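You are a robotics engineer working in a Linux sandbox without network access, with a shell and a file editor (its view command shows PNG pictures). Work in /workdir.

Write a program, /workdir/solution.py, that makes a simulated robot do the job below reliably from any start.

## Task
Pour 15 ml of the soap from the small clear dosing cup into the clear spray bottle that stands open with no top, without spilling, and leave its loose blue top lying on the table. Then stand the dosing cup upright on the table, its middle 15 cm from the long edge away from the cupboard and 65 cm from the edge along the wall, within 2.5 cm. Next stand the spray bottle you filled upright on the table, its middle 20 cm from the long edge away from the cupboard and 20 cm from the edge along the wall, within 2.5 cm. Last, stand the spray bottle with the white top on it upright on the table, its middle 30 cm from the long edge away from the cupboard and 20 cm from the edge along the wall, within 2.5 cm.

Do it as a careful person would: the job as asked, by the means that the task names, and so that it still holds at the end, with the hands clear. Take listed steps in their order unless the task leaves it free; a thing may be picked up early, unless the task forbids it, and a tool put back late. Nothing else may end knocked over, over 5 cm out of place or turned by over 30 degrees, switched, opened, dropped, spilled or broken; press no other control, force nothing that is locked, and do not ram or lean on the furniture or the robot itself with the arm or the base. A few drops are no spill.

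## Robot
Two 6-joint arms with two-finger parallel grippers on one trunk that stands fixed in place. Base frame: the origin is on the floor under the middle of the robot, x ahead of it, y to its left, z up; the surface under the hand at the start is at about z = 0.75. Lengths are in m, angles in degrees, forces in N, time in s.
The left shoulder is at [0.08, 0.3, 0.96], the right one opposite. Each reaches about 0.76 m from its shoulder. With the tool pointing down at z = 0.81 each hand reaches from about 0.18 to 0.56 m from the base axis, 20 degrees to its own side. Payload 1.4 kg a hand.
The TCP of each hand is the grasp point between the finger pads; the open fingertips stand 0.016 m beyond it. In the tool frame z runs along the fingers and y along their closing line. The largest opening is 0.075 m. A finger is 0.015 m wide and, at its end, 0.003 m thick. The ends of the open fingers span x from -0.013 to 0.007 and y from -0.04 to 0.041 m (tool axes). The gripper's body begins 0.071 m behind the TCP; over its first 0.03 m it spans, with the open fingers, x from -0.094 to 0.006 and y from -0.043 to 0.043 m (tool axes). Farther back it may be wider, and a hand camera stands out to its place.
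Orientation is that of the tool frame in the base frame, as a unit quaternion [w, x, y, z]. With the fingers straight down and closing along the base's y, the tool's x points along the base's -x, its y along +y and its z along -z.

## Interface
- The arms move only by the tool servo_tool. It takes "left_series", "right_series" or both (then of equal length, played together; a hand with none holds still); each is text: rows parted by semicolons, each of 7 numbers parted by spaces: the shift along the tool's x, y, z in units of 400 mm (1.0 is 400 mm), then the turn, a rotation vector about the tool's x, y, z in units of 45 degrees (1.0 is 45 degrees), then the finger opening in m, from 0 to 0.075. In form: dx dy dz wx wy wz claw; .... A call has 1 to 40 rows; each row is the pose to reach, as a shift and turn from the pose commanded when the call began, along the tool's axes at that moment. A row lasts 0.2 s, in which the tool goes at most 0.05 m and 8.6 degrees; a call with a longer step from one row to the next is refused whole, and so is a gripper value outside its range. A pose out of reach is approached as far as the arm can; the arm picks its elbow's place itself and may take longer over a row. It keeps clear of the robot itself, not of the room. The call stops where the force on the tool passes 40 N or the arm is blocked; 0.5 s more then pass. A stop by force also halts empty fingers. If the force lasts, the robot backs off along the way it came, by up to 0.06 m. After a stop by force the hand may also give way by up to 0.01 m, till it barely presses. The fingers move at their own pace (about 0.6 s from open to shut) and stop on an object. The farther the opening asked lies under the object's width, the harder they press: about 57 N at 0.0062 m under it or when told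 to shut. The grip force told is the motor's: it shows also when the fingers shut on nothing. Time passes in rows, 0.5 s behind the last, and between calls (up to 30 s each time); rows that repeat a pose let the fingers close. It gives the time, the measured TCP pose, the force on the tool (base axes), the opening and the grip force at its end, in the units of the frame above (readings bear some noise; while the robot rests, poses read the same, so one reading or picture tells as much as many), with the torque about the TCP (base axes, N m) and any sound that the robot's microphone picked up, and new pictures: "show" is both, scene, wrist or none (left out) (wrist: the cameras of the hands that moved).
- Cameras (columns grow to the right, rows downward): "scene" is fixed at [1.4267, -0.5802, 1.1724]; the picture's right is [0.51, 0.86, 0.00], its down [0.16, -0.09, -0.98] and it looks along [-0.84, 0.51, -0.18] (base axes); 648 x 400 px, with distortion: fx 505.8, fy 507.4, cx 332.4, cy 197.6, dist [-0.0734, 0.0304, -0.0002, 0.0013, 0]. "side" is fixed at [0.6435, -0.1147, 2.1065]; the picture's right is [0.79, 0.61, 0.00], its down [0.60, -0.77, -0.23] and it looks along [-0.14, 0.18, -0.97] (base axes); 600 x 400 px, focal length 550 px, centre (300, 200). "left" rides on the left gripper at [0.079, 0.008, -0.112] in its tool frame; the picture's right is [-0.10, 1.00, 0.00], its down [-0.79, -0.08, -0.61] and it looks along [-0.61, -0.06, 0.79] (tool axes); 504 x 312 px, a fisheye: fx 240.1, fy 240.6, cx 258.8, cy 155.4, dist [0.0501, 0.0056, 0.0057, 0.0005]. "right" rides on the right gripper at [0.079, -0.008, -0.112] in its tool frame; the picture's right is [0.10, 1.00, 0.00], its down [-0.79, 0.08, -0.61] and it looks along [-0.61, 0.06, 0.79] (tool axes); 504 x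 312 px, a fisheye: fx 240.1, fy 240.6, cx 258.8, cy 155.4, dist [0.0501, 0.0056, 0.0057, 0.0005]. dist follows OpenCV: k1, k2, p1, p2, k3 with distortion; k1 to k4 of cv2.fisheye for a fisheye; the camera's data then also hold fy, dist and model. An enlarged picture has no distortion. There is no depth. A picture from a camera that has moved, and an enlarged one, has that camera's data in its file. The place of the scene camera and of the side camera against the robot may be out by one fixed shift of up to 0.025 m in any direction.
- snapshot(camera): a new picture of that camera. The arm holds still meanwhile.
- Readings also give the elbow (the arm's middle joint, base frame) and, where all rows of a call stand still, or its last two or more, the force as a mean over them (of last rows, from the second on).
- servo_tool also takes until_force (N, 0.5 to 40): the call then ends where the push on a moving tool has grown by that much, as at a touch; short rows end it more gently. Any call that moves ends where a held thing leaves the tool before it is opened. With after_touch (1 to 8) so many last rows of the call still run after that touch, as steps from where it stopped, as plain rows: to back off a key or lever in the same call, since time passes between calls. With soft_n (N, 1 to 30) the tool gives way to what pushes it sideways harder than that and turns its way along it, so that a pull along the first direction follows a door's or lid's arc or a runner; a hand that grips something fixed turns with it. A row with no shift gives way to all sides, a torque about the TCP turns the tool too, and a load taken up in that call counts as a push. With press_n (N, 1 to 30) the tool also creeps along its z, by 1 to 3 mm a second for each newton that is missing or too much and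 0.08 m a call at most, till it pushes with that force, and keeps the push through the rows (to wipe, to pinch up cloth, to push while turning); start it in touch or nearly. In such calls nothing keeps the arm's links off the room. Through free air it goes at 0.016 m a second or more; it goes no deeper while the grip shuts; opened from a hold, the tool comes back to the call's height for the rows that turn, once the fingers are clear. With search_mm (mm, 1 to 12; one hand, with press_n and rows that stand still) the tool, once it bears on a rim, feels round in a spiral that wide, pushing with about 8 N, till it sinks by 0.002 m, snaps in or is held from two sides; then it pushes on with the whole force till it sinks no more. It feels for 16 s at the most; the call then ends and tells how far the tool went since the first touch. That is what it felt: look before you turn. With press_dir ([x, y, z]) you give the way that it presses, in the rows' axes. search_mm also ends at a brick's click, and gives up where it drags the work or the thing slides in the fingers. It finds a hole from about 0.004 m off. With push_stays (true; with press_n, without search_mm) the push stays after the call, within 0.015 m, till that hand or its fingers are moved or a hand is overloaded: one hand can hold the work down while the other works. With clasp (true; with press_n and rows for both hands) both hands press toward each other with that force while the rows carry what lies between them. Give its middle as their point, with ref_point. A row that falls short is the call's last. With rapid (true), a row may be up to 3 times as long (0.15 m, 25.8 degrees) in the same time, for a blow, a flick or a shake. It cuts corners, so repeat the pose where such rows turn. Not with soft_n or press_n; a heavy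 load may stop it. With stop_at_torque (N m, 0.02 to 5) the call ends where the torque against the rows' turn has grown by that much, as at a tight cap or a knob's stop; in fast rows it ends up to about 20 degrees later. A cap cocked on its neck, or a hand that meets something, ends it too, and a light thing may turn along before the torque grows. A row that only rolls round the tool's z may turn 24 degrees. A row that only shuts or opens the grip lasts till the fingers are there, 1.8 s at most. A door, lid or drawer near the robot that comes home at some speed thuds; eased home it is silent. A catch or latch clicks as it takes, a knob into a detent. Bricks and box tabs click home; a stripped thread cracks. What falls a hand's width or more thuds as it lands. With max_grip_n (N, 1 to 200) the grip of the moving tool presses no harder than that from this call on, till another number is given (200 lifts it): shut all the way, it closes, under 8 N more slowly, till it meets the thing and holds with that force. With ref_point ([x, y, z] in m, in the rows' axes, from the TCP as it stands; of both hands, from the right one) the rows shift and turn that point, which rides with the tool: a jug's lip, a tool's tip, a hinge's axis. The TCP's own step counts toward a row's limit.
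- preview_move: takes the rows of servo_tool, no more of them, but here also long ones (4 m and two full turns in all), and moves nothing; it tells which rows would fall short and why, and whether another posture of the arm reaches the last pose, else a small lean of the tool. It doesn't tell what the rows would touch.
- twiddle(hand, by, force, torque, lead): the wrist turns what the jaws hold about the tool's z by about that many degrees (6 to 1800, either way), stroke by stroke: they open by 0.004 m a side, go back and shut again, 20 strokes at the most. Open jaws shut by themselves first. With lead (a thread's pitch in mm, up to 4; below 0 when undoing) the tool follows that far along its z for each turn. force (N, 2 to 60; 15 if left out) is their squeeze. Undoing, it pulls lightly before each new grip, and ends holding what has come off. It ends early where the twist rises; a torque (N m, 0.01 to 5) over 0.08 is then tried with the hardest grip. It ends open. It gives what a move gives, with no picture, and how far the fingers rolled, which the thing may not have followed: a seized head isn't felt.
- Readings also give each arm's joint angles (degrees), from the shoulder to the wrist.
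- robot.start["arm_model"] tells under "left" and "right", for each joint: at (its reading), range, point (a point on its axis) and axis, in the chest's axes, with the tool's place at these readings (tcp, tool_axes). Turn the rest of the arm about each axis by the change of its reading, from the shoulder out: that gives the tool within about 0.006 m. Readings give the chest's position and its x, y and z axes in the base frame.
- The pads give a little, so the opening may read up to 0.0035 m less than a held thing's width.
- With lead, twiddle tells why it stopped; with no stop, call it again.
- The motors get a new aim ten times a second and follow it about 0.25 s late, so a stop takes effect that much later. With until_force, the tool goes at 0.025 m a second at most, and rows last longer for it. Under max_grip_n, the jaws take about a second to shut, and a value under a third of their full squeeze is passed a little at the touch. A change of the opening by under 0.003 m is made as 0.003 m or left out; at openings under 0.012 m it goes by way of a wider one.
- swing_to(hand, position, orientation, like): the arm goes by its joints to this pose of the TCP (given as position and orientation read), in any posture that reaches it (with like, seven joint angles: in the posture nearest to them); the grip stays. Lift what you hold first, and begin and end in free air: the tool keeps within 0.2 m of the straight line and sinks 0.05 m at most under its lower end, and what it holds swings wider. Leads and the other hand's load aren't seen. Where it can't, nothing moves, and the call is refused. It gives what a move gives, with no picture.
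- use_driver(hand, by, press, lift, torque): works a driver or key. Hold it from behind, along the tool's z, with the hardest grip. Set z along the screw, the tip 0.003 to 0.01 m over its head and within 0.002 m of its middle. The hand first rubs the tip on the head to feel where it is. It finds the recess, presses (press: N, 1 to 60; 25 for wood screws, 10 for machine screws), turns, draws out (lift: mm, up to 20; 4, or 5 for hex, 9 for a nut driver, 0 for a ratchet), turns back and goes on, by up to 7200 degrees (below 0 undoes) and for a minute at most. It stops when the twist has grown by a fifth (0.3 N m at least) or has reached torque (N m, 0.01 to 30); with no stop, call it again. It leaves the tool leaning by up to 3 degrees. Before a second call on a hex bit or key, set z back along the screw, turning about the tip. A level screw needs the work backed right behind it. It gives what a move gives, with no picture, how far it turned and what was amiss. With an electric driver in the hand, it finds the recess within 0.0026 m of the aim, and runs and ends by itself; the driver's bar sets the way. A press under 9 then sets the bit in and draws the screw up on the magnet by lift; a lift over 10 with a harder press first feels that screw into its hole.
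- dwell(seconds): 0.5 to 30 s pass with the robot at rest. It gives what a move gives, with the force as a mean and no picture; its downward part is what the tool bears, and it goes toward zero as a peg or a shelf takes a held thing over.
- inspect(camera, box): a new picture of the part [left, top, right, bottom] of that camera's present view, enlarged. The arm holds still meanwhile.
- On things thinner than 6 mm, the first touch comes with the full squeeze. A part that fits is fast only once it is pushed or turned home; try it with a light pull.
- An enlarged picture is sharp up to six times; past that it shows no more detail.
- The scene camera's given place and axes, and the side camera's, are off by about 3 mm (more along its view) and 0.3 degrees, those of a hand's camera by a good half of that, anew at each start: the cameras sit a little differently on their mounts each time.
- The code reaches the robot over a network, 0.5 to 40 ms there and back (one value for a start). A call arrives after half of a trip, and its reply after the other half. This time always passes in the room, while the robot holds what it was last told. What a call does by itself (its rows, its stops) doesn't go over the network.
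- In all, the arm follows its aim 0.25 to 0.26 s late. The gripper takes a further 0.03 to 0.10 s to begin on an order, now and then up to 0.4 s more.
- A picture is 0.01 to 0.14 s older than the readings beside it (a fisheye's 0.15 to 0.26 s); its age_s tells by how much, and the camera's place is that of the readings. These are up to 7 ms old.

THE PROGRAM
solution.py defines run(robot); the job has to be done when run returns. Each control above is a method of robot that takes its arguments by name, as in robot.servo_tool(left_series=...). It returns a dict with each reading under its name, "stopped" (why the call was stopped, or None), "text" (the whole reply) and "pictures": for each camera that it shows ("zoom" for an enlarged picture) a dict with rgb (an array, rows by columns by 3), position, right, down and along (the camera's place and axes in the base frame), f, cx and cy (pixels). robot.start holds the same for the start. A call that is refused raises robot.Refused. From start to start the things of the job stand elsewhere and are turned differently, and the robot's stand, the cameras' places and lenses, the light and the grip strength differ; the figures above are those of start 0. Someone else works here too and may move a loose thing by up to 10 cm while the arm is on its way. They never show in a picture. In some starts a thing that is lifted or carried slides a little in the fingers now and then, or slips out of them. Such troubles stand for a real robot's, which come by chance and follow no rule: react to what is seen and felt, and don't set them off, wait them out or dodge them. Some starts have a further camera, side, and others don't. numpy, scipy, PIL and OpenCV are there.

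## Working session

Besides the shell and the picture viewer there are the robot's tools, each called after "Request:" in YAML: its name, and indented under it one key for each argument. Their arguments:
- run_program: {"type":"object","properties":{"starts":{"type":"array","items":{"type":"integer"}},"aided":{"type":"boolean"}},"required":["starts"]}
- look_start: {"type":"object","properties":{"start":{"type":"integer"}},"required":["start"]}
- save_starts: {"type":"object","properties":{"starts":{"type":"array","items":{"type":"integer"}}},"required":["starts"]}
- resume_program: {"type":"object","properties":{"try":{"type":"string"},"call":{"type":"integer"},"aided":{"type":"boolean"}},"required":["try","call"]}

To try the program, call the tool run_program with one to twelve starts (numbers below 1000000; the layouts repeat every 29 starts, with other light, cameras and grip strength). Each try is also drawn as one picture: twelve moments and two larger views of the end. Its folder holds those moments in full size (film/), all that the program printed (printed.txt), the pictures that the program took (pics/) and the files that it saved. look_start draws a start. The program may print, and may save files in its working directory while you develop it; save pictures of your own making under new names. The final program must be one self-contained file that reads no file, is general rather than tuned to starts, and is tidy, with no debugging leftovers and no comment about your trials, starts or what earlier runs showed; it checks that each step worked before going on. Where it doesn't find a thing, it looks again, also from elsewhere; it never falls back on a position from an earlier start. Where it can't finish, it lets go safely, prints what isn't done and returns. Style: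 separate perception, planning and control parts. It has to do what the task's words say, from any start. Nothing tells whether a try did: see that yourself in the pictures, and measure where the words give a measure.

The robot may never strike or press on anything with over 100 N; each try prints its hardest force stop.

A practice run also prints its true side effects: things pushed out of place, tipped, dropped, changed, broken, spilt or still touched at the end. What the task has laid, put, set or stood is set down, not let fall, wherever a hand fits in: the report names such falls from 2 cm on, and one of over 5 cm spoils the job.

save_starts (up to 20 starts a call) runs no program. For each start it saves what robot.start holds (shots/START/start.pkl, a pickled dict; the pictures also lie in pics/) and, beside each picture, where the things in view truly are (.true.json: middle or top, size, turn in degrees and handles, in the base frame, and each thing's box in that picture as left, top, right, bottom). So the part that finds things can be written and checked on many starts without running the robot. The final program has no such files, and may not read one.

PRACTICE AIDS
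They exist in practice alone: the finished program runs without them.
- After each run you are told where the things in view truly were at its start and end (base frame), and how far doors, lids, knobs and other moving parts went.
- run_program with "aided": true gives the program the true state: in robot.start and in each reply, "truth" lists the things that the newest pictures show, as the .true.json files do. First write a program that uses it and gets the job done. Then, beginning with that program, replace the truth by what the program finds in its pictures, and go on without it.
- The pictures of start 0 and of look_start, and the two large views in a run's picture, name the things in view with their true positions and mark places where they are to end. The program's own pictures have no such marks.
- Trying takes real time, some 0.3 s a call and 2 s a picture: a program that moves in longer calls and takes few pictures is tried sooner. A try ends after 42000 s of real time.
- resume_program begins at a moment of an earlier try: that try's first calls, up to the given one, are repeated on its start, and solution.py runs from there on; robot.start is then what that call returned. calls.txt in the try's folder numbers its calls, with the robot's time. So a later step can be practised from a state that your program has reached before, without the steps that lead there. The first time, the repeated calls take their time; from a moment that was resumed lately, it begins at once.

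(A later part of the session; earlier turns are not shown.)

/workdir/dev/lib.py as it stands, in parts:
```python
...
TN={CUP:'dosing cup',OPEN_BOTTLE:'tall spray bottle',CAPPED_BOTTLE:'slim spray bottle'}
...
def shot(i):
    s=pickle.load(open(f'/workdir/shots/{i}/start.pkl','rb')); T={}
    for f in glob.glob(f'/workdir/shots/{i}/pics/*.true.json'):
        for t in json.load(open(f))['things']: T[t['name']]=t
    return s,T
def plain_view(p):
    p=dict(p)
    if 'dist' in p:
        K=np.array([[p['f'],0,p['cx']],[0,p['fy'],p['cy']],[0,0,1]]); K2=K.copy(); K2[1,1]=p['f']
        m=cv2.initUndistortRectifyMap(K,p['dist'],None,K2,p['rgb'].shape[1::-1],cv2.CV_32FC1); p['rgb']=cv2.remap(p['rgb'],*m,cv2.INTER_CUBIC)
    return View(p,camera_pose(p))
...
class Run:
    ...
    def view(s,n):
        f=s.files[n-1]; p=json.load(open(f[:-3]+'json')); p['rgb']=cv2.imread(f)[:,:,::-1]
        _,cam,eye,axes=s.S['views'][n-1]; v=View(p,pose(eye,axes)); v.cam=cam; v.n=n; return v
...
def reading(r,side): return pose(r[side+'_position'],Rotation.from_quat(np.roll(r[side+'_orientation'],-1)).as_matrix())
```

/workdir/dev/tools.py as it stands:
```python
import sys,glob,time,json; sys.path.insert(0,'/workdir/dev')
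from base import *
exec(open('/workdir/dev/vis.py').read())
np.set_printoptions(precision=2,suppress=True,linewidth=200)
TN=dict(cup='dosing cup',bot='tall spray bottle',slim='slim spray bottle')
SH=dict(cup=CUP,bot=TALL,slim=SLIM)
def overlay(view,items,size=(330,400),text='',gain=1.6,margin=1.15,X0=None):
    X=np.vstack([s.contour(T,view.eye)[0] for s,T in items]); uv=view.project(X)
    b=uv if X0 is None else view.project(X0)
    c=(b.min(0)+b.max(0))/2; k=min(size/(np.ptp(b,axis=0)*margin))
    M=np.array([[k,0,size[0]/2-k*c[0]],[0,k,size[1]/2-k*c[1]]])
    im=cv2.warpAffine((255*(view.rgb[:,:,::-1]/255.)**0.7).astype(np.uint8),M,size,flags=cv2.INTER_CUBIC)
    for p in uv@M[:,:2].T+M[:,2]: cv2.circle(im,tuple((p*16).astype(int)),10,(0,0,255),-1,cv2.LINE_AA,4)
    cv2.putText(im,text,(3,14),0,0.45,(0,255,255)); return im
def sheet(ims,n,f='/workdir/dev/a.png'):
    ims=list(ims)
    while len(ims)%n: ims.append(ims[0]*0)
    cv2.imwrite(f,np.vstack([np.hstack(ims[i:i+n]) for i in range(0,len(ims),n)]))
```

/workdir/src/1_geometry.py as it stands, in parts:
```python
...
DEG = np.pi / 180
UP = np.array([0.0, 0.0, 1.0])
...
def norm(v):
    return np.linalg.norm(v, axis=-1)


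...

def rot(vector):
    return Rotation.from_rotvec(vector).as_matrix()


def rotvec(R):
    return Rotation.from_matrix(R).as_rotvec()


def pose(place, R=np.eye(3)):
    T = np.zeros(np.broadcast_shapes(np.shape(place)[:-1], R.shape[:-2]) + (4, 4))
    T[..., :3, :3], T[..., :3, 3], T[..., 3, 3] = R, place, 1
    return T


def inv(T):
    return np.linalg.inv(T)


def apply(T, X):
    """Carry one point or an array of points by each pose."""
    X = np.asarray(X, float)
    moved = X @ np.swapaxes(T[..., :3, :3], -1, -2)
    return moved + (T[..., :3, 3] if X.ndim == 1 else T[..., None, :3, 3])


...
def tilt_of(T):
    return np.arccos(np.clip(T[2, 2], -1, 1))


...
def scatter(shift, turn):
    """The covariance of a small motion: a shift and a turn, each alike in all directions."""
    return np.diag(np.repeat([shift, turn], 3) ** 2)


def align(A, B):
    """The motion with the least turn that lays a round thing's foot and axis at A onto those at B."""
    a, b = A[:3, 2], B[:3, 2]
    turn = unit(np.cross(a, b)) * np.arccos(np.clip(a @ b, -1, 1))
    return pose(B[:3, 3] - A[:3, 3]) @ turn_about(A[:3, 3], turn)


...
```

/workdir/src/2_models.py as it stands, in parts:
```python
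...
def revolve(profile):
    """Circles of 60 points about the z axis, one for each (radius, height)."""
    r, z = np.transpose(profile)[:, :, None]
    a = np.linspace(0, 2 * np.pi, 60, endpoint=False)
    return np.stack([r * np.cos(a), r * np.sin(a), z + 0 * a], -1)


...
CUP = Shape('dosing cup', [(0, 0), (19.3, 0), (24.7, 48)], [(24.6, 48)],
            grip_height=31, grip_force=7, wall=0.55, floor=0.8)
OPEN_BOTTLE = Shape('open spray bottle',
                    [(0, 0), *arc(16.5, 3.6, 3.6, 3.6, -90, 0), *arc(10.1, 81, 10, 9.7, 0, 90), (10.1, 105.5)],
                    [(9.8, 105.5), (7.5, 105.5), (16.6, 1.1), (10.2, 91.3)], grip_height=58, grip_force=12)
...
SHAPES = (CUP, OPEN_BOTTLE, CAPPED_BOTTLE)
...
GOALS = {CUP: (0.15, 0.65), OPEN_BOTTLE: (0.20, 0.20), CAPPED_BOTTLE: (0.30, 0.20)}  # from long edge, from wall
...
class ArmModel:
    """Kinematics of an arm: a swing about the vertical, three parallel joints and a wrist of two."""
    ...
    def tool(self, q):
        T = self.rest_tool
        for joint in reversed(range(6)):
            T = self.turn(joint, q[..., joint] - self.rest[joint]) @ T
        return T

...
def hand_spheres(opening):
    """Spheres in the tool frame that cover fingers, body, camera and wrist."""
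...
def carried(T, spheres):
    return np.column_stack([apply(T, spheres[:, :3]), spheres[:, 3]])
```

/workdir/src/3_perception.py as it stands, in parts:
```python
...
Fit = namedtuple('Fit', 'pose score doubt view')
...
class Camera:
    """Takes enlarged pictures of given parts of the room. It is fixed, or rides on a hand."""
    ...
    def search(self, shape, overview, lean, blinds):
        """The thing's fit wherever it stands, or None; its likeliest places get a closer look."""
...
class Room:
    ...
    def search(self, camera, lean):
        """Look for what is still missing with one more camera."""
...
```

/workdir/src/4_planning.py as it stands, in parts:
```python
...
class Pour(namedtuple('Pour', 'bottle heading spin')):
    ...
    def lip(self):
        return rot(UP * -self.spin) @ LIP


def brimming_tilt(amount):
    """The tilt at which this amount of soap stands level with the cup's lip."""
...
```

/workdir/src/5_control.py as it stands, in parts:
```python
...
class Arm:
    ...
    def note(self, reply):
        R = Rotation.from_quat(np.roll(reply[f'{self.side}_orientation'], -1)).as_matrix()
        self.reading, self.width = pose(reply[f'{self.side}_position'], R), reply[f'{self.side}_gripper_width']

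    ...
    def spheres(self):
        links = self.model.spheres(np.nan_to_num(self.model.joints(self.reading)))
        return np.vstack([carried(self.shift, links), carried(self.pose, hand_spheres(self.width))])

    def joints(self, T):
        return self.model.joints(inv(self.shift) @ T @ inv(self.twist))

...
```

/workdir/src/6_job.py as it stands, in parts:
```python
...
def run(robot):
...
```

```bash
cd /workdir && cat src/6_job.py; cat dev/trace.py; cat dev/lib.py; cat dev/build.sh; cat dev/t_plan.py
```

```text
# ---------------------------------------------------------------------------------------------------
# The job
# ---------------------------------------------------------------------------------------------------

class Job:
    """The task's steps. Each looks at how things stand first, so that it can be taken up again."""

    def __init__(self, robot):
        self.robot, self.handler = robot, Handler(robot)
        self.room, self.surveyed, self.placed = self.handler.room, False, []

    def look(self):
        unseen = self.room.poses.keys() - self.room.update().keys()
        if unseen:
            raise Trouble(f'the {unseen.pop().name} is not where it was')

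    def amount_in(self, shape):
        found = self.room.measure(self.room.scene, shape, self.room.poses[shape], 0.006, UPRIGHT)
        if not found:
            raise Trouble(f'the level in the {shape.name} is not seen')
        return soap_amount(found, shape)

    def prepare(self, step, purpose):
        """Plan a step, after standing a thing elsewhere if the step would be awkward as things are."""
        plan = step(self.handler.planner)
        if plan.cost > EASY:
            loose = [shape for shape in (OPEN_BOTTLE, CUP, CAPPED_BOTTLE) if shape not in self.placed]
            cost, choice = self.handler.planner.rearrangement(loose, step)
            if cost + EASY / 2 < plan.cost:
                self.carry(*choice, *self.handler.planner.carry(*choice).choice)
                plan = step(self.handler.planner)
        return chosen(plan, purpose)

    def carry(self, shape, place, arm, hand):
        self.handler.take(shape, arm, hand)
        self.handler.put(arm, place)
        self.look()

    def dose(self):
        fill, poured = self.amount_in(CUP), self.amount_in(OPEN_BOTTLE)
        if poured > DOSE - 1:
            return
        if fill < 1:
            raise Trouble('no soap is seen in the cup')
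        arm, hand = self.prepare(lambda planner: planner.dosing(fill, DOSE - poured), 'pour')
        self.handler.take(CUP, arm, hand)
        Doser(self.handler, arm).pour(fill, poured)
        self.handler.put(arm, self.room.place(*GOALS[CUP]))
        self.look()
        self.amount_in(CUP)
        if self.amount_in(OPEN_BOTTLE) < DOSE - 1:
            raise Trouble('the bottle holds too little')

    def stand(self, shape):
        goal = self.room.place(*GOALS[shape])
        for tolerance in (0.014, 0.014, 0.018):
            if norm(self.room.poses[shape][:3, 3] - goal) < tolerance:
                self.placed.append(shape)
                return
            self.carry(shape, goal, *self.prepare(lambda planner: planner.carry(shape, goal), f'move the {shape.name}'))
        raise Trouble(f'the {shape.name} keeps missing its place')

    def attempt(self, step, *args):
        """Take a step, starting over with a new survey after trouble. Tells whether it got done."""
        for _ in range(6):
            try:
                if not self.surveyed:
                    self.handler.survey()
                    self.surveyed = True
                step(*args)
                return True
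            except (Trouble, self.robot.Refused) as trouble:
                print(f'Starting over: {trouble}.')
                self.surveyed = False
        return False

    def give_up(self):
        for arm in self.handler.arms:
            try:
                self.handler.let_go(arm)
            except (Trouble, self.robot.Refused) as trouble:
                print(f'The {arm.side} hand is not clear: {trouble}.')


def run(robot):
    job = Job(robot)
    steps = [(f'pouring {DOSE:.0f} ml into the open spray bottle', job.dose)]
    steps += [(f'standing the {shape.name} at its place', job.stand, shape) for shape in SHAPES]
    steps += steps[1:]  # things may have been moved meanwhile
    for number, (_, *step) in enumerate(steps):
        if not job.attempt(*step):
            job.give_up()
            print('Not done:', '; '.join(what for what, *_ in steps[number:max(number + 1, 4)]))
            return
    print('Done.')


# ======== development trace (not part of the final file) ========
import pickle as _pk, time as _tm, traceback as _tb
np.set_printoptions(precision=1, suppress=True, linewidth=200)
_TN = {CUP: 'dosing cup', OPEN_BOTTLE: 'tall spray bottle', CAPPED_BOTTLE: 'slim spray bottle'}
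_SN = {CUP: 'cup', OPEN_BOTTLE: 'bot', CAPPED_BOTTLE: 'slim'}
_S = dict(n=0, t=0, truth={}, cam='', fits=[], views=[], calls=[]); _LOG = []
def _p(*a): _LOG.append('%6.1f ' % _S['t'] + ' '.join(str(x) for x in a))
class _Robot:
    def __init__(s, r):
        s.r, s.start, s.Refused = r, dict(r.start), r.Refused
        if _NO_SIDE: s.start['pictures'] = {k: v for k, v in r.start['pictures'].items() if k != 'side'}
        _S['truth'].update({t['name']: t for t in r.start.get('truth', [])})
    def __getattr__(s, name):
        def call(**kw):
            r = getattr(s.r, name)(**kw)
            _S['t'] = r.get('time', _S['t']); _S['truth'].update({t['name']: t for t in r.get('truth') or []})
            if name == 'inspect': _S['n'] += 1; _S['cam'] = kw['camera']
            else: _S['calls'].append((name, kw, {k: v for k, v in r.items() if k != 'pictures'}))
            if r['stopped']: _p('STOPPED', r['stopped'])
            for k in r:
                if 'sound' in k or 'heard' in k: _p('SOUND', r[k])
            return r
        return call
def _wrap(owner, name, after=None, before=None):
    f = owner[name] if isinstance(owner, dict) else getattr(owner, name, None)
    if f is None: return
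    def g(*a, **k):
        if before: before(*a, **k)
        r = f(*a, **k)
        if after: after(r, *a, **k)
        return r
    owner.__setitem__(name, g) if isinstance(owner, dict) else setattr(owner, name, g)
def _view(v, cam, *a): v.n, v.cam = _S['n'], cam.name; _S['views'].append((v.n, v.cam, v.eye.copy(), v.axes.copy()))
def _fit(F, view, shape, expected, reach, lean, *a):
    if not hasattr(view, 'n'): return
    d = apply(F.pose, shape.middle) - apply(expected, shape.middle)
    _S['fits'].append((view.n, view.cam, _SN[shape], expected, reach, lean, F.pose, F.score, view.eye.copy(), view.axes.copy(), view.blinds))
    _p('   #%d %-5s %-4s %.2f vis %.2f' % (view.n, view.cam, _SN[shape], F.score, len(view.contour(shape, F.pose)[0]) / len(shape.contour(F.pose, view.eye)[0])), d * 1e3, rotvec(align(expected, F.pose)[:3, :3]) / DEG)
def _true(shape, T):
    t = _S['truth'].get(_TN[shape])
    if not t: return ''
    return 'vs truth %s tilt %.1f/%s' % ((apply(T, UP * t['size'][2] / 2) - t['centre']) * 1e3, tilt_of(T) / DEG, t['tilt'])
def _pre(arm, *a): _S['before'] = arm.pose
def _corr(ok, arm, *a):
    _p('  learn', ok, (arm.pose[:3, 3] - _S['before'][:3, 3]) * 1e3, 'shift', np.round(arm.shift[:3, 3] * 1e3), 'twist', rotvec(arm.twist[:3, :3]) / DEG,
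       *((_true(arm.load, arm.load_pose),) if arm.load else ()))
def _follow(_, arm, way, free=True):
    r = _S['calls'][-1][2]
    _p('  move', arm.side, len(way), 'to', np.round(way[-1][:3, 3] * 1e3), 'miss', (arm.pose[:3, 3] - way[-1][:3, 3]) * 1e3, 'q', np.round(arm.joints(arm.pose) / DEG), 'F', np.round(r[arm.side + '_force']), 'w %.1f' % (arm.width * 1e3))
_wrap(Camera, 'enlarge', _view); _wrap(globals(), 'fit', _fit); _wrap(Arm, 'learn', _corr, _pre); _wrap(Arm, 'follow', _follow)
_wrap(globals(), 'soap_amount', lambda r, F, sh, *a: _p('      soap', _SN[sh], F.view.cam, '%.2f ml' % r))
_wrap(globals(), 'find_table', lambda T, v: _p('table', None if T is None else (T[:3, 3] * 1e3, round(heading_of(T[:3, 0]) / DEG, 2))))
def _chosen(p, why):
    _p(' plan', why, '%.2f' % p.cost)
    if isinstance(p.choice, Pour): _G['pour'] = p.choice
_G = {}
_wrap(globals(), 'chosen', before=_chosen)
_wrap(Room, 'height_of', lambda h, room, sh, T: _p('  height %.1f' % (h * 1e3), _S['truth'].get(_TN[sh], {}).get('foot_top_z'), _S['truth'].get(_TN[sh], {}).get('tilt')))
_wrap(Room, 'update', lambda m, room, *a: _p('update', *['%s %s %s' % (_SN[s], T[:2, 3] * 1e3, _true(s, T)) for s, T in room.poses.items()], 'clutter', len(room.clutter)))
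def _watch(ml, d, *a):
    pour, C = _G['pour'], d.arm.load_pose; R = rot(-UP * pour.heading); rel = apply(C, pour.lip) - apply(pour.bottle, UP * OPEN_BOTTLE.height); extra = ()
    if _S['truth']:
        c, b = (_S['truth'][_TN[s]] for s in (CUP, OPEN_BOTTLE))
        extra = ('true', R @ (rel + np.subtract(c['centre'], b['centre']) - apply(C, CUP.middle) + apply(pour.bottle, OPEN_BOTTLE.middle)), c['tilt'])
    _p(' WATCH lip', R @ rel * 1e3, 'tilt %.1f ml %.2f' % (tilt_of(C) / DEG, ml), *[x * 1e3 if isinstance(x, np.ndarray) else x for x in extra])
_wrap(Doser, 'watch', _watch)
for _n in ('take', 'put', 'park', 'survey', 'let_go'):
    _wrap(Handler, _n, before=lambda *a, _n=_n, **k: _p(_n.upper(), *[_SN[x] for x in a if isinstance(x, Shape)]))
_wrap(Trouble, '__init__', before=lambda s, *a: _p('TROUBLE', *a))
_run = run
def run(robot):
    t0, c0 = _tm.time(), _tm.process_time()
    try: _run(_Robot(robot))
    except Exception: _p(_tb.format_exc()); print(_tb.format_exc()[-600:])
    open('trace.txt', 'w').write('\n'.join(_LOG) + '\n'); _pk.dump(_S, open('trace.pkl', 'wb'))
    print('pictures', _S['n'], 'real %.0f cpu %.0f' % (_tm.time() - t0, _tm.process_time() - c0), [l for l in _LOG if 'TROUBLE' in l])
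import sys,glob,time,json,pickle
for _f in sorted(glob.glob('/workdir/src/*.py')): exec(compile(open(_f).read(),_f,'exec'))
np.set_printoptions(precision=2,suppress=True,linewidth=200)
TN={CUP:'dosing cup',OPEN_BOTTLE:'tall spray bottle',CAPPED_BOTTLE:'slim spray bottle'}
_s=open('/workdir/dev/tools.py').read(); exec(_s[_s.index('def overlay'):])
def shot(i):
    s=pickle.load(open(f'/workdir/shots/{i}/start.pkl','rb')); T={}
    for f in glob.glob(f'/workdir/shots/{i}/pics/*.true.json'):
        for t in json.load(open(f))['things']: T[t['name']]=t
    return s,T
def plain_view(p):
    p=dict(p)
    if 'dist' in p:
        K=np.array([[p['f'],0,p['cx']],[0,p['fy'],p['cy']],[0,0,1]]); K2=K.copy(); K2[1,1]=p['f']
        m=cv2.initUndistortRectifyMap(K,p['dist'],None,K2,p['rgb'].shape[1::-1],cv2.CV_32FC1); p['rgb']=cv2.remap(p['rgb'],*m,cv2.INTER_CUBIC)
    return View(p,camera_pose(p))
SN={'cup':CUP,'bot':OPEN_BOTTLE,'slim':CAPPED_BOTTLE}
class Run:
    def __init__(s,d):
        s.d=sorted(glob.glob(f'/workdir/runs/{d}'))[-1]; s.S=pickle.load(open(s.d+'/trace.pkl','rb'))
        s.files=sorted(glob.glob(s.d+'/pics/*_zoom.png'),key=lambda f:int(f.split('/')[-1].split('_')[0]))
    def view(s,n):
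        f=s.files[n-1]; p=json.load(open(f[:-3]+'json')); p['rgb']=cv2.imread(f)[:,:,::-1]
        _,cam,eye,axes=s.S['views'][n-1]; v=View(p,pose(eye,axes)); v.cam=cam; v.n=n; return v
    def fits(s,n): return [f for f in s.S['fits'] if f[0]==n]
    def show(s,n,size=(400,440),**k):
        F=s.fits(n); return overlay(s.view(n),[(SN[f[2]],f[6]) for f in F],size,'#%d '%n+' '.join('%s %.2f'%(f[2],f[7]) for f in F),**k)
def crop(v,X,size=(400,330),txt=''):
    b=v.project(X); c=(b.min(0)+b.max(0))/2; k=min(size/np.ptp(b,axis=0))
    M=np.array([[k,0,size[0]/2-k*c[0]],[0,k,size[1]/2-k*c[1]]])
    a=cv2.warpAffine((255*(v.rgb[:,:,::-1]/255.)**0.65).astype(np.uint8),M,size,flags=cv2.INTER_CUBIC); cv2.putText(a,txt,(3,14),0,.45,(0,255,255)); return a
def ball(c,r): return c+r*np.vstack([np.eye(3),-np.eye(3)])
def reading(r,side): return pose(r[side+'_position'],Rotation.from_quat(np.roll(r[side+'_orientation'],-1)).as_matrix())
#!/bin/bash
# build.sh [final|noside]
cd /workdir; cat src/*.py > solution.py
[ "$1" = final ] && exit
echo "_NO_SIDE = $([ "$1" = noside ] && echo True || echo False)" >> solution.py; cat dev/trace.py >> solution.py
python3 -c "import solution" && rm -rf __pycache__
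from lib import *
class A:
    def __init__(s,st,side): s.model=ArmModel(st,side); s.side=side; s.joints=s.model.joints
class R: pass
print([ (a,round(brimming_tilt(a)/DEG,1)) for a in (40,30,23.2,15,8.2,3,0)])
for i in range(29):
    s,T=shot(i); t0=time.time(); r=R(); r.table=pose(np.array(T['table top']['top'])+[-0.47,0.625,0]); r.clutter=np.empty((0,3))
    P={sh:pose([*T[TN[sh]]['centre'][:2],.75]) for sh in SHAPES}; L,Rr=A(s,'left'),A(s,'right')
    G={CUP:apply(r.table,[.15,-.65,0]),OPEN_BOTTLE:apply(r.table,[.2,-.2,0]),CAPPED_BOTTLE:apply(r.table,[.3,-.2,0])}
    line='%2d'%i
    p=Planner(Rr,r,{k:v for k,v in P.items() if k is not CUP}).pour(P[OPEN_BOTTLE],hold_for(CUP,40*DEG),brimming_tilt(23.2),brimming_tilt(8.2))
    d=P[OPEN_BOTTLE][:3,3]-Rr.model.points[0]
    line+=' r %.2f pour %.2f'%(norm(d[:2]),p.cost)+(' %3.0f %3.0f'%((p.choice.heading-heading_of(d))/DEG,p.choice.spin/DEG) if p.choice else ' '*8)
    for sh,a in ((CUP,Rr),(OPEN_BOTTLE,L),(CAPPED_BOTTLE,L)):
        o=[]
        for pitch in (40,35,45,30,50,25):
            h=hold_for(sh,pitch*DEG); t=Planner(a,r,P).stand(sh,P[sh][:3,3],h); u=Planner(a,r,P).stand(sh,G[sh],h)
            o.append((t.cost+u.cost+((pitch-40)/30)**2,pitch,t,u))
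        c,pitch,t,u=min(o,key=lambda x:x[0]); P[sh]=pose(G[sh])
        hd=lambda p: heading_of(p.choice[:3,0])/DEG if p.choice is not None else 999
        line+=' | p%d %.2f %3.0f > %.2f %3.0f'%(pitch,t.cost,hd(t),u.cost,hd(u))
    print(line)
print(time.time()-t0)
```

```bash
cd /workdir && python3 - <<'E'
import re
p='src/1_geometry.py'; s=open(p).read()
s=s.replace("""def rot(vector):
    return Rotation.from_rotvec(vector).as_matrix()
""","""def rot(vector):
    return Rotation.from_rotvec(np.reshape(vector, (-1, 3))).as_matrix().reshape(*np.shape(vector), 3)
""")
open(p,'w').write(s)
E
nproc; for d in runs/012*; do echo $d; grep -v "^ *[0-9.]* *move\|File\|\^\|Error\|Traceback\|^    " $d/trace.txt | cut -c1-260 | head -30; done | head -150
```

```text
2
runs/012_start0
   0.0 SURVEY
   0.0 LET_GO
   1.4 PARK
   4.7 LET_GO
   6.1 PARK
   9.4    #6 scene cup  0.95 vis 1.00 [ 1.9 -1.3  0.7] [-0. -0. -0.]
   9.4    #7 scene bot  0.75 vis 1.00 [-0.5  0.4 -0.5] [-0.  0. -0.]
   9.4    #8 scene slim 0.78 vis 1.00 [ 0.1  0.2 -0.3] [-0.  0. -0.]
   9.4    #17 side  cup  1.00 vis 1.00 [  0.6   0.3 -14.4] [0. 0. 0.]
   9.4    #18 side  bot  0.88 vis 1.00 [ 0.8 -0.5  4. ] [-0.  0. -0.]
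   9.4    #19 side  slim 0.85 vis 1.00 [ 0.2  1.  -4. ] [-0. -0. -0.]
   9.4 table (array([297., 500., 750.]), np.float64(0.0))
   9.4    #20 scene cup  0.96 vis 1.00 [-0.6  0.2 -0.2] [-0. -0.  0.]
   9.4    #21 scene bot  0.71 vis 1.00 [-0.8  0.6 -0.4] [-0.  0.  0.]
   9.4    #22 scene slim 0.78 vis 1.00 [ 3.8 -3.3  1.9] [-0.  0.  0.]
   9.4 update cup [677.7 -90.9] vs truth [11.7 -1.9  0. ] tilt 0.0/0 bot [502.9 128.5] vs truth [11.9 -0.5  0. ] tilt 0.0/0 slim [563.7 168.3] vs truth [13.7 -1.7  0. ] tilt 0.0/0 clutter 271
   9.4    #25 scene cup  0.96 vis 1.00 [0.2 0.1 0. ] [-0. -0.  0.]
   9.4       soap cup scene 22.99 ml
   9.4    #26 scene bot  0.74 vis 1.00 [-0.8  0.6 -0.3] [-0.  0.  0.]
   9.4       soap bot scene 0.00 ml

runs/012_start15
   0.0 SURVEY
   0.0 LET_GO
   1.4 PARK
   4.7 LET_GO
   6.0 PARK
   9.3    #7 scene cup  0.99 vis 1.00 [-0.5 -0.1 -0.7] [-0. -0. -0.]
   9.3    #8 scene bot  0.85 vis 1.00 [-3.1 -0.9 -1.8] [-0.  0.  0.]
   9.3    #9 scene slim 0.88 vis 1.00 [-0.1  0.1 -0.1] [-0.1  0.  -0. ]
   9.3    #19 side  cup  0.99 vis 1.00 [ 1.6 -0.9 -5.5] [ 0. -0. -0.]
   9.3    #20 side  bot  0.89 vis 1.00 [-0.  -0.3 -0.3] [-0. -0.  0.]
   9.3    #21 side  slim 0.86 vis 1.00 [ 0.1 -0.  -0.6] [-0. -0. -0.]
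   9.3 table (array([291., 443., 750.]), np.float64(0.0))
   9.3    #22 scene cup  0.99 vis 1.00 [-0.1 -0.   0. ] [-0. -0.  0.]
   9.3    #23 scene bot  0.83 vis 1.00 [3.1 1.  2.2] [-0.  0.  0.]
   9.3    #24 scene slim 0.87 vis 1.00 [-0.7  0.1 -0.7] [-0.1  0.   0. ]
   9.3 update cup [506.  -72.4] vs truth [ 8.  -7.4  0. ] tilt 0.0/0 bot [ 392.2 -105.3] vs truth [ 6.2 -8.3  0. ] tilt 0.0/0 slim [559.3 113.9] vs truth [ 9.3 -6.1  0. ] tilt 0.0/0 clutter 113
   9.3    #27 scene cup  0.99 vis 1.00 [0.1 0.1 0. ] [-0. -0.  0.]
   9.3       soap cup scene 22.99 ml
   9.3    #28 scene bot  0.85 vis 1.00 [2.6 0.8 1.9] [-0.  0.  0.]
   9.3       soap bot scene 0.00 ml

runs/012_start16
   0.0 SURVEY
   0.0 LET_GO
   1.4 PARK
   4.7 LET_GO
   6.0 PARK
   9.3    #7 scene cup  1.00 vis 1.00 [-0.2  0.1 -0.3] [-0. -0. -0.]
   9.3    #8 scene bot  0.79 vis 1.00 [-1.8  0.7 -0.5] [0. 0. 0.]
   9.3    #9 scene slim 0.84 vis 1.00 [-1.3  1.1 -1. ] [-0.1  0.  -0. ]
   9.3    #18 side  cup  0.99 vis 1.00 [ 1.3 -0.5 -5.1] [-0. -0. -0.]
   9.3    #19 side  bot  0.97 vis 1.00 [ 1.2 -0.8 33.6] [-0.1 -0.  -0. ]
   9.3    #20 side  slim 0.83 vis 0.99 [ 4.   1.9 17. ] [-0.  0. -0.]
   9.3 table (array([345., 440., 750.]), np.float64(0.0))
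   9.3    #21 scene cup  1.00 vis 1.00 [-0.1  0.1 -0.1] [-0. -0.  0.]
   9.3    #22 scene bot  0.81 vis 1.00 [ 0.3 -0.2  0.2] [ 0.1 -0.   0. ]
   9.3    #23 scene slim 0.83 vis 1.00 [ 2.6 -1.7  1.7] [-0.1  0.   0. ]
   9.3 update cup [ 673.2 -165.9] vs truth [ 12.2 -10.9   0. ] tilt 0.0/0 bot [457.8 -51.3] vs truth [  9.8 -10.3   0. ] tilt 0.0/0 slim [611.8 110.4] vs truth [11.8 -9.6  0. ] tilt 0.0/0 clutter 25
   9.3    #26 scene cup  1.00 vis 1.00 [-0.3  0.1 -0.2] [-0. -0.  0.]
   9.3       soap cup scene 22.99 ml
   9.3    #27 scene bot  0.81 vis 1.00 [-0.1 -0.  -0. ] [ 0.1 -0.   0. ]
   9.3       soap bot scene 0.00 ml

runs/012_start21
   0.0 SURVEY
   0.0 LET_GO
   1.4 PARK
   4.7 LET_GO
   6.0 PARK
   9.3    #6 scene cup  1.00 vis 1.00 [-0.7 -0.  -0.8] [-0. -0. -0.]
   9.3    #7 scene bot  0.84 vis 0.86 [-2.2  0.1 -1.8] [ 0.  -0.1  0. ]
   9.3    #8 scene slim 0.89 vis 1.00 [-0.6  0.1 -0.4] [-0.  0.  0.]
   9.3    #18 side  cup  0.99 vis 1.00 [ 1.6 -0.6 -8.5] [ 0. -0.  0.]
   9.3    #19 side  bot  0.92 vis 1.00 [ 0.8 -0.  -1.9] [0. 0. 0.]
   9.3    #20 side  slim 0.89 vis 1.00 [ 0.  -0.  -0.8] [ 0.1  0.  -0. ]
   9.3 table (array([234., 458., 750.]), np.float64(0.0))
   9.3    #21 scene cup  1.00 vis 1.00 [-3.8 -0.6 -2.6] [-0. -0.  0.]
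   9.3    #22 scene bot  0.83 vis 0.86 [ 0.9 -0.   0.9] [-0.  -0.1  0. ]
   9.3    #23 scene slim 0.90 vis 1.00 [0.1 0.1 0.1] [-0.  0.  0.]
   9.3 update cup [368.8 -83.6] vs truth [-3.2  7.4  0. ] tilt 0.0/0 bot [533.9  64.5] vs truth [-3.1  7.5  0. ] tilt 0.0/0 slim [497.2 127.5] vs truth [-2.8  7.5  0. ] tilt 0.0/0 clutter 214
   9.3    #26 scene cup  1.00 vis 1.00 [-3.4 -0.5 -2.5] [-0. -0.  0.]
   9.3       soap cup scene 22.85 ml
   9.3    #27 scene bot  0.85 vis 0.86 [ 0.7 -0.   0.7] [-0.  -0.1  0. ]
   9.3       soap bot scene 0.00 ml

runs/012_start5
   0.0 SURVEY
   0.0 LET_GO
   1.4 PARK
   4.7 LET_GO
   6.0 PARK
   9.3    #7 scene cup  1.00 vis 1.00 [ 1.1 -0.9  0.5] [-0.  0. -0.]
   9.3    #8 scene bot  0.82 vis 1.00 [-2.5  2.8 -2.1] [-0. -0. -0.]
   9.3    #9 scene slim 0.83 vis 1.00 [ 1.3 -1.3  0.6] [-0.1  0.1  0. ]
   9.3    #19 side  cup  1.00 vis 1.00 [ 2.5 -0.8 -5.2] [ 0. -0. -0.]
   9.3    #20 side  bot  0.91 vis 1.00 [-0.6 -0.3  0.8] [ 0. -0. -0.]
   9.3    #21 side  slim 0.91 vis 1.00 [ 0.4  0.1 -1.2] [ 0. -0. -0.]
   9.3 table (array([294., 437., 750.]), np.float64(0.0))
   9.3    #22 scene cup  1.00 vis 1.00 [-1.8  1.8 -1.7] [-0.  0.  0.]
   9.3    #23 scene bot  0.83 vis 1.00 [-0.4  0.5 -0.3] [-0. -0.  0.]
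   9.3    #24 scene slim 0.85 vis 0.76 [ 0.2 -0.1  0.2] [-0.1  0.   0. ]
   9.3 update cup [ 613.8 -132.7] vs truth [ 10.8 -15.7   0. ] tilt 0.0/0 bot [577.7  41.8] vs truth [  9.7 -15.2   0. ] tilt 0.0/0 slim [559.9 104.2] vs truth [  9.9 -15.8   0. ] tilt 0.0/0 clutter 241
   9.3    #27 scene cup  1.00 vis 1.00 [-1.5  1.4 -1.5] [-0.  0.  0.]
   9.3       soap cup scene 22.85 ml
   9.3    #28 scene bot  0.83 vis 1.00 [-0.2  0.2 -0.2] [-0. -0.  0.]
   9.3       soap bot scene 0.00 ml

runs/012_start9
   0.0 SURVEY
   0.0 LET_GO
   1.4 PARK
   4.7 LET_GO
   6.1 PARK
   9.4    #7 scene cup  1.00 vis 1.00 [-1.  -0.3 -0.9] [-0. -0. -0.]
   9.4    #8 scene bot  0.87 vis 1.00 [-4.3 -0.8 -2.3] [-0. -0. -0.]
   9.4    #9 scene slim 0.86 vis 1.00 [-0.6  0.2 -0.3] [-0.1  0.   0. ]
   9.4    #19 side  cup  0.99 vis 1.00 [ 2.6  0.2 -7.6] [ 0. -0. -0.]
   9.4    #20 side  bot  0.88 vis 1.00 [-0.1 -0.3  1.2] [-0.  -0.1 -0. ]
   9.4    #21 side  slim 0.84 vis 1.00 [ 0.4  0.3 -1.9] [ 0. -0. -0.]
   9.4 table (array([294., 461., 750.]), np.float64(0.0))
   9.4    #22 scene cup  1.00 vis 1.00 [-1.3 -0.5 -1. ] [-0. -0.  0.]
   9.4    #23 scene bot  0.86 vis 1.00 [0.6 0.2 0.4] [-0. -0.  0.]
   9.4    #24 scene slim 0.86 vis 1.00 [0.2 0.  0.1] [-0.1  0.   0. ]
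   9.4 update cup [ 694.6 -110. ] vs truth [ 8.6 12.   0. ] tilt 0.0/0 bot [586.5 -53.2] vs truth [ 7.5 11.8  0. ] tilt 0.0/0 slim [558.5 132.3] vs truth [ 8.5 12.3  0. ] tilt 0.0/0 clutter 125
   9.4    #27 scene cup  1.00 vis 1.00 [-1.8 -0.6 -1.4] [-0. -0.  0.]
   9.4       soap cup scene 22.99 ml
   9.4    #28 scene bot  0.87 vis 1.00 [-0.2  0.  -0.1] [-0. -0.  0.]
   9.4       soap bot scene 0.00 ml
```

```bash
cd /workdir/dev && cat > t_tab.py <<'E'
from lib import *
import re
for d in sorted(glob.glob('/workdir/runs/%s*'%sys.argv[1])):
    t=open(d+'/trace.txt').read(); S=pickle.load(open(d+'/trace.pkl','rb'))
    tab=np.array(eval(re.search(r'table \(array\((\[.*?\])',t).group(1)))
    true=(np.array(S['truth']['table top']['top'])+[-0.47,0.625,0])*1e3
    u=re.search(r'update (.*)',t).group(1); offs=np.array([[float(x) for x in m.split()] for m in re.findall(r'vs truth \[(.*?)\]',u)])
    print(d[-10:],true,'err',tab-true-offs.mean(0), S['truth']['table top'])
E
python3 t_tab.py 012; ls ../runs/012_start0/ ../runs/012_start0/pics | head -70
```

```text
012_start0 [280. 500. 750.] err [4.57 1.37 0.  ] {'name': 'table top', 'top': [0.75, -0.125, 0.75], 'size': [0.89, 1.21], 'yaw': 0.0}
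12_start15 [280. 450. 750.] err [3.17 0.27 0.  ] {'name': 'table top', 'top': [0.75, -0.175, 0.75], 'size': [0.89, 1.21], 'yaw': 0.0}
12_start16 [330. 450. 750.] err [3.73 0.27 0.  ] {'name': 'table top', 'top': [0.8, -0.175, 0.75], 'size': [0.89, 1.21], 'yaw': 0.0}
12_start21 [230. 450. 750.] err [7.03 0.53 0.  ] {'name': 'table top', 'top': [0.7, -0.175, 0.75], 'size': [0.89, 1.21], 'yaw': 0.0}
012_start5 [280. 450. 750.] err [3.87 2.57 0.  ] {'name': 'table top', 'top': [0.75, -0.175, 0.75], 'size': [0.89, 1.21], 'yaw': 0.0}
012_start9 [280. 450. 750.] err [ 5.8  -1.03  0.  ] {'name': 'table top', 'top': [0.75, -0.175, 0.75], 'size': [0.89, 1.21], 'yaw': 0.0}
../runs/012_start0/:
calls.txt
film
film.png
pics
printed.txt
solution.py
trace.pkl
trace.txt

../runs/012_start0/pics:
000_left.json
000_left.png
000_right.json
000_right.png
000_scene.json
000_scene.png
000_side.json
000_side.png
006_zoom.json
006_zoom.png
007_zoom.json
007_zoom.png
008_zoom.json
008_zoom.png
009_zoom.json
009_zoom.png
010_zoom.json
010_zoom.png
011_zoom.json
011_zoom.png
013_zoom.json
013_zoom.png
014_zoom.json
014_zoom.png
015_zoom.json
015_zoom.png
016_zoom.json
016_zoom.png
017_zoom.json
017_zoom.png
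018_zoom.json
018_zoom.png
019_zoom.json
019_zoom.png
020_zoom.json
020_zoom.png
021_zoom.json
021_zoom.png
022_zoom.json
022_zoom.png
023_zoom.json
023_zoom.png
025_zoom.json
025_zoom.png
026_zoom.json
026_zoom.png
027_zoom.json
027_zoom.png
029_zoom.json
029_zoom.png
030_zoom.json
030_zoom.png
031_zoom.json
031_zoom.png
032_zoom.json
032_zoom.png
033_zoom.json
033_zoom.png
034_zoom.json
```

View /workdir/start0/pics/000_scene.png

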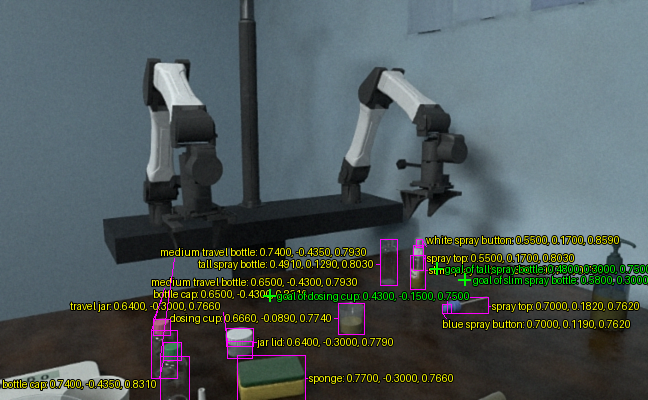

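View /workdir/start0/pics/000_side.png

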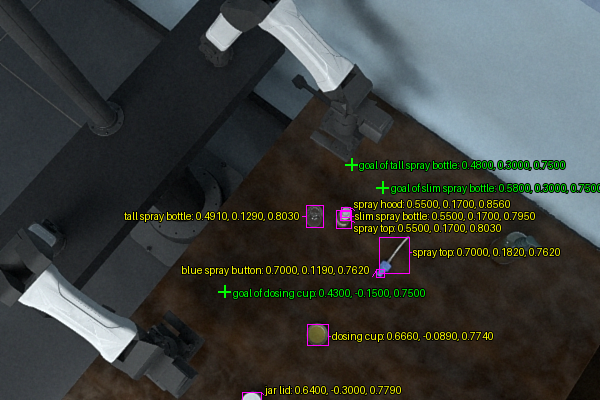

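```bash
cd /workdir/dev && cat > fake.py <<'E'
"""Offline stand-in: kinematics only, fits come from the truth. usage: fake.py [-v] layouts..."""
import sys,glob
exec(open('/workdir/dev/lib.py').read())
V='-v' in sys.argv
class Fake:
    class Refused(Exception): pass
    def __init__(s,i,hook=None):
        s.start,s.T=shot(i); s.hook=hook
        s.P={sh:pose([*s.T[TN[sh]]['centre'][:2],.75]) for sh in SHAPES}
        s.cmd={a:reading(s.start,a) for a in ('left','right')}; s.read=dict(s.cmd); s.w={a:.075 for a in s.cmd}; s.held={}
        s.M={a:ArmModel(s.start,a) for a in s.cmd}; s.q={a:s.M[a].joints(s.cmd[a]) for a in s.cmd}
        s.ml={CUP:23.2,OPEN_BOTTLE:0.}; s.t=0; s.n=0; s.gap=(1,''); s.log=[]; s.spill=0
        s.table=pose(np.array(s.T['table top']['top'])+[-0.47,0.625,0])
        s.views=[plain_view(s.start['pictures'][k]) for k in ('scene','side') if k in s.start['pictures']]
        s.clutter=_find_clutter(s.views,s.table,s.P)
        s.clutter=s.clutter[np.min([norm(s.clutter[:,:2]-T[:2,3]) for T in s.P.values()],0)>.05]
    def reply(s):
        r={'stopped':None,'time':s.t}
        for a,T in s.read.items():
            r[a+'_position']=T[:3,3]; r[a+'_orientation']=np.roll(Rotation.from_matrix(T[:3,:3]).as_quat(),1); r[a+'_gripper_width']=s.w[a]; r[a+'_force']=[0,0,0]
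        return r
    def step(s,dt):
        s.t+=dt
        C=s.P[CUP]
        while s.ml[CUP]>0.2 and tilt_of(C)>40*DEG and tilt_of(C)>np.interp(s.ml[CUP],_A,_B)+8.5*DEG:
            s.ml[CUP]-=.1
            ring=apply(C,revolve([(CUP.radius,CUP.height)])[0]); lip=ring[ring[:,2].argmin()]
            if norm(lip[:2]-s.P[OPEN_BOTTLE][:2,3])<.01: s.ml[OPEN_BOTTLE]+=.1
            else: s.spill+=.1
        if s.hook: s.hook(s)
    def dwell(s,seconds): s.step(seconds); return s.reply()
    def servo_tool(s,**kw):
        for a in s.cmd:
            if a+'_series' not in kw: continue
            rows=np.array([[float(x) for x in r.split()] for r in kw[a+'_series'].split(';')]); base=s.cmd[a]; assert len(rows)<=40
            for r in rows:
                T=base@pose(r[:3]*.4,rot(r[3:6]*45*DEG)); d=inv(s.cmd[a])@T
                assert norm(d[:3,3])<=.05 and norm(rotvec(d[:3,:3]))<=8.6*DEG
                s.cmd[a]=T; q=s.M[a].joints(T); assert np.isfinite(q).all(); q=np.clip(q,s.M[a].low,s.M[a].high); fr=np.array([.2,.65,.35,.35,.42,.27])*DEG
                s.q[a]=np.clip(s.q[a],q-fr,q+fr); T=s.read[a]=s.M[a].tool(s.q[a])
                if r[6]>0:
                    s.w[a]=r[6]
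                    if a in s.held:
                        sh,_=s.held.pop(a); s.log.append('%s z%.0f'%(sh.name[:4],(s.P[sh][2,3]-.75)*1e3)); s.P[sh]=pose([*s.P[sh][:2,3],.75])
                elif a not in s.held:
                    s.w[a]=0
                    for sh,P in s.P.items():
                        if norm(apply(P,UP*sh.grip_height)-T[:3,3])<.02: s.held[a]=(sh,inv(T)@P)
                if a in s.held: sh,h=s.held[a]; s.P[sh]=T@h; s.P[sh][2,3]=max(s.P[sh][2,3],.75); s.w[a]=sh.width
                H=carried(T,hand_spheres(s.w[a])); mine=s.held.get(a,[None])[0]
                if mine: H=np.vstack([H,mine.spheres(s.P[mine])])
                s.gap=min(s.gap,((H[:,2]-H[:,3]).min()-.75+(.02 if mine else 0),'table t%.0f'%s.t))
                for sh,P in s.P.items():
                    if sh is mine or (mine is CUP and sh is OPEN_BOTTLE and tilt_of(s.P[CUP])>.5): continue
                    O=sh.spheres(P); s.gap=min(s.gap,((cdist(H[:,:3],O[:,:3])-O[:,3]-H[:,3:]).min(),sh.name[:4]+' t%.0f'%s.t))
                if len(s.clutter): s.gap=min(s.gap,((cdist(H[:,:3],s.clutter)-H[:,3:]).min(),'clutter t%.0f'%s.t))
                s.step(.2)
        s.step(.5); return s.reply()
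_A=np.linspace(.1,40,40); _B=np.array([brimming_tilt(a) for a in _A])
class FV:
    def __init__(s,c): s.eye=c.pose[:3,3]; s.cam=c
def _fitof(view,shape):
    T=R.P[shape]; d=np.r_[0.015*(apply(T,shape.middle)-view.eye),0,0,0]
    return Fit(T,.9,np.outer(d,d)+scatter(.0004,.9*DEG),view)
def _enl(c,*a): R.n+=1; return FV(c)
Camera.enlarge=_enl
def _ov(c,z): R.n+=1 if z==1 else 7; return FV(c)
Camera.overview=_ov
def fit(view,shape,expected,reach,lean):
    F=_fitof(view,shape); d=apply(F.pose,shape.middle)-apply(expected,shape.middle)
    ok=norm(d)<1.3*reach+.003 and np.arccos(min(1,F.pose[:3,2]@expected[:3,2]))<3*lean+3*DEG
    return F._replace(pose=align(expected,F.pose)@expected) if ok else F._replace(pose=expected,score=.3)
def likely_places(view,shape): return [np.r_[R.P[shape][:2,3],.75]]
def find_table(v): return R.table
_find_clutter=find_clutter
def find_clutter(*a): return R.clutter
def soap_amount(F,sh): return R.ml[sh]
_ch=chosen
def chosen(p,why):
    if V: print('  %5.1f plan'%R.t,why,'%.2f'%p.cost,'cpu %.1f'%(time.process_time()-c0))
    R.worst=max(getattr(R,'worst',(0,'')),(round(float(p.cost),2),why)); return _ch(p,why)
def go(i,hook=None):
    global R,c0
    R=Fake(i,hook); c0=time.process_time(); print('%2d'%i,end=' '); 
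    import io,contextlib; b=io.StringIO()
    with (contextlib.nullcontext() if V else contextlib.redirect_stdout(b)): run(R)
    print(b.getvalue().replace('\n',' '),'t %.0f pics %d cpu %.0f ml %.1f spill %.1f'%(R.t,R.n,time.process_time()-c0,R.ml[OPEN_BOTTLE],R.spill),
      np.round([1e3*norm(R.P[s][:3,3]-apply(R.table,[GOALS[s][0],-GOALS[s][1],0])) for s in SHAPES]),'gap %.0f %s'%(R.gap[0]*1e3,R.gap[1]),getattr(R,'worst',''),' '.join(R.log),flush=True)
if __name__=='__main__':
    for i in [int(a) for a in sys.argv[1:] if a!='-v'] or range(29): go(i)
E
timeout 500 python3 fake.py -v 16 5
```

```text
16     9.2 plan pour 0.06 cpu 0.4
   22.0 plan pour 0.05 cpu 0.5
   22.0 plan carry the dosing cup 0.01 cpu 0.6
   70.5 plan stand the dosing cup 0.01 cpu 0.9
   70.5 plan carry the dosing cup 0.17 cpu 1.0
   85.9 plan move the open spray bottle 0.00 cpu 1.4
   98.3 plan stand the open spray bottle 0.00 cpu 1.5
   98.3 plan carry the open spray bottle 0.00 cpu 1.6
  113.1 plan move the spray bottle with the white top 0.27 cpu 1.8
  124.9 plan stand the spray bottle with the white top 0.13 cpu 1.9
  124.9 plan carry the spray bottle with the white top 0.24 cpu 2.0
Done.
 t 140 pics 135 cpu 2 ml 14.8 spill 0.0 [1. 0. 0.] gap 7 spra t120 (0.27, 'move the spray bottle with the white top') dosi z0 open z0 spra z0
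 5    22.2 plan stand the open spray bottle 0.00 cpu 3.4
   22.2 plan carry the open spray bottle 0.00 cpu 3.5
   37.6 plan pour 0.13 cpu 4.1
   50.0 plan pour 0.09 cpu 4.2
   50.0 plan carry the dosing cup 0.04 cpu 4.3
   98.5 plan stand the dosing cup 0.04 cpu 4.6
   98.5 plan carry the dosing cup 0.17 cpu 4.7
  113.1 plan move the open spray bottle 0.01 cpu 5.1
  125.3 plan stand the open spray bottle 0.01 cpu 5.1
  125.3 plan carry the open spray bottle 0.10 cpu 5.3
  139.9 plan move the spray bottle with the white top 0.27 cpu 5.6
  151.1 plan stand the spray bottle with the white top 0.13 cpu 5.7
  151.1 plan carry the spray bottle with the white top 0.24 cpu 5.8
Done.
 t 166 pics 156 cpu 6 ml 14.8 spill 0.0 [1. 0. 0.] gap 7 open t17 (0.27, 'move the spray bottle with the white top') open z0 dosi z0 open z0 spra z0
```

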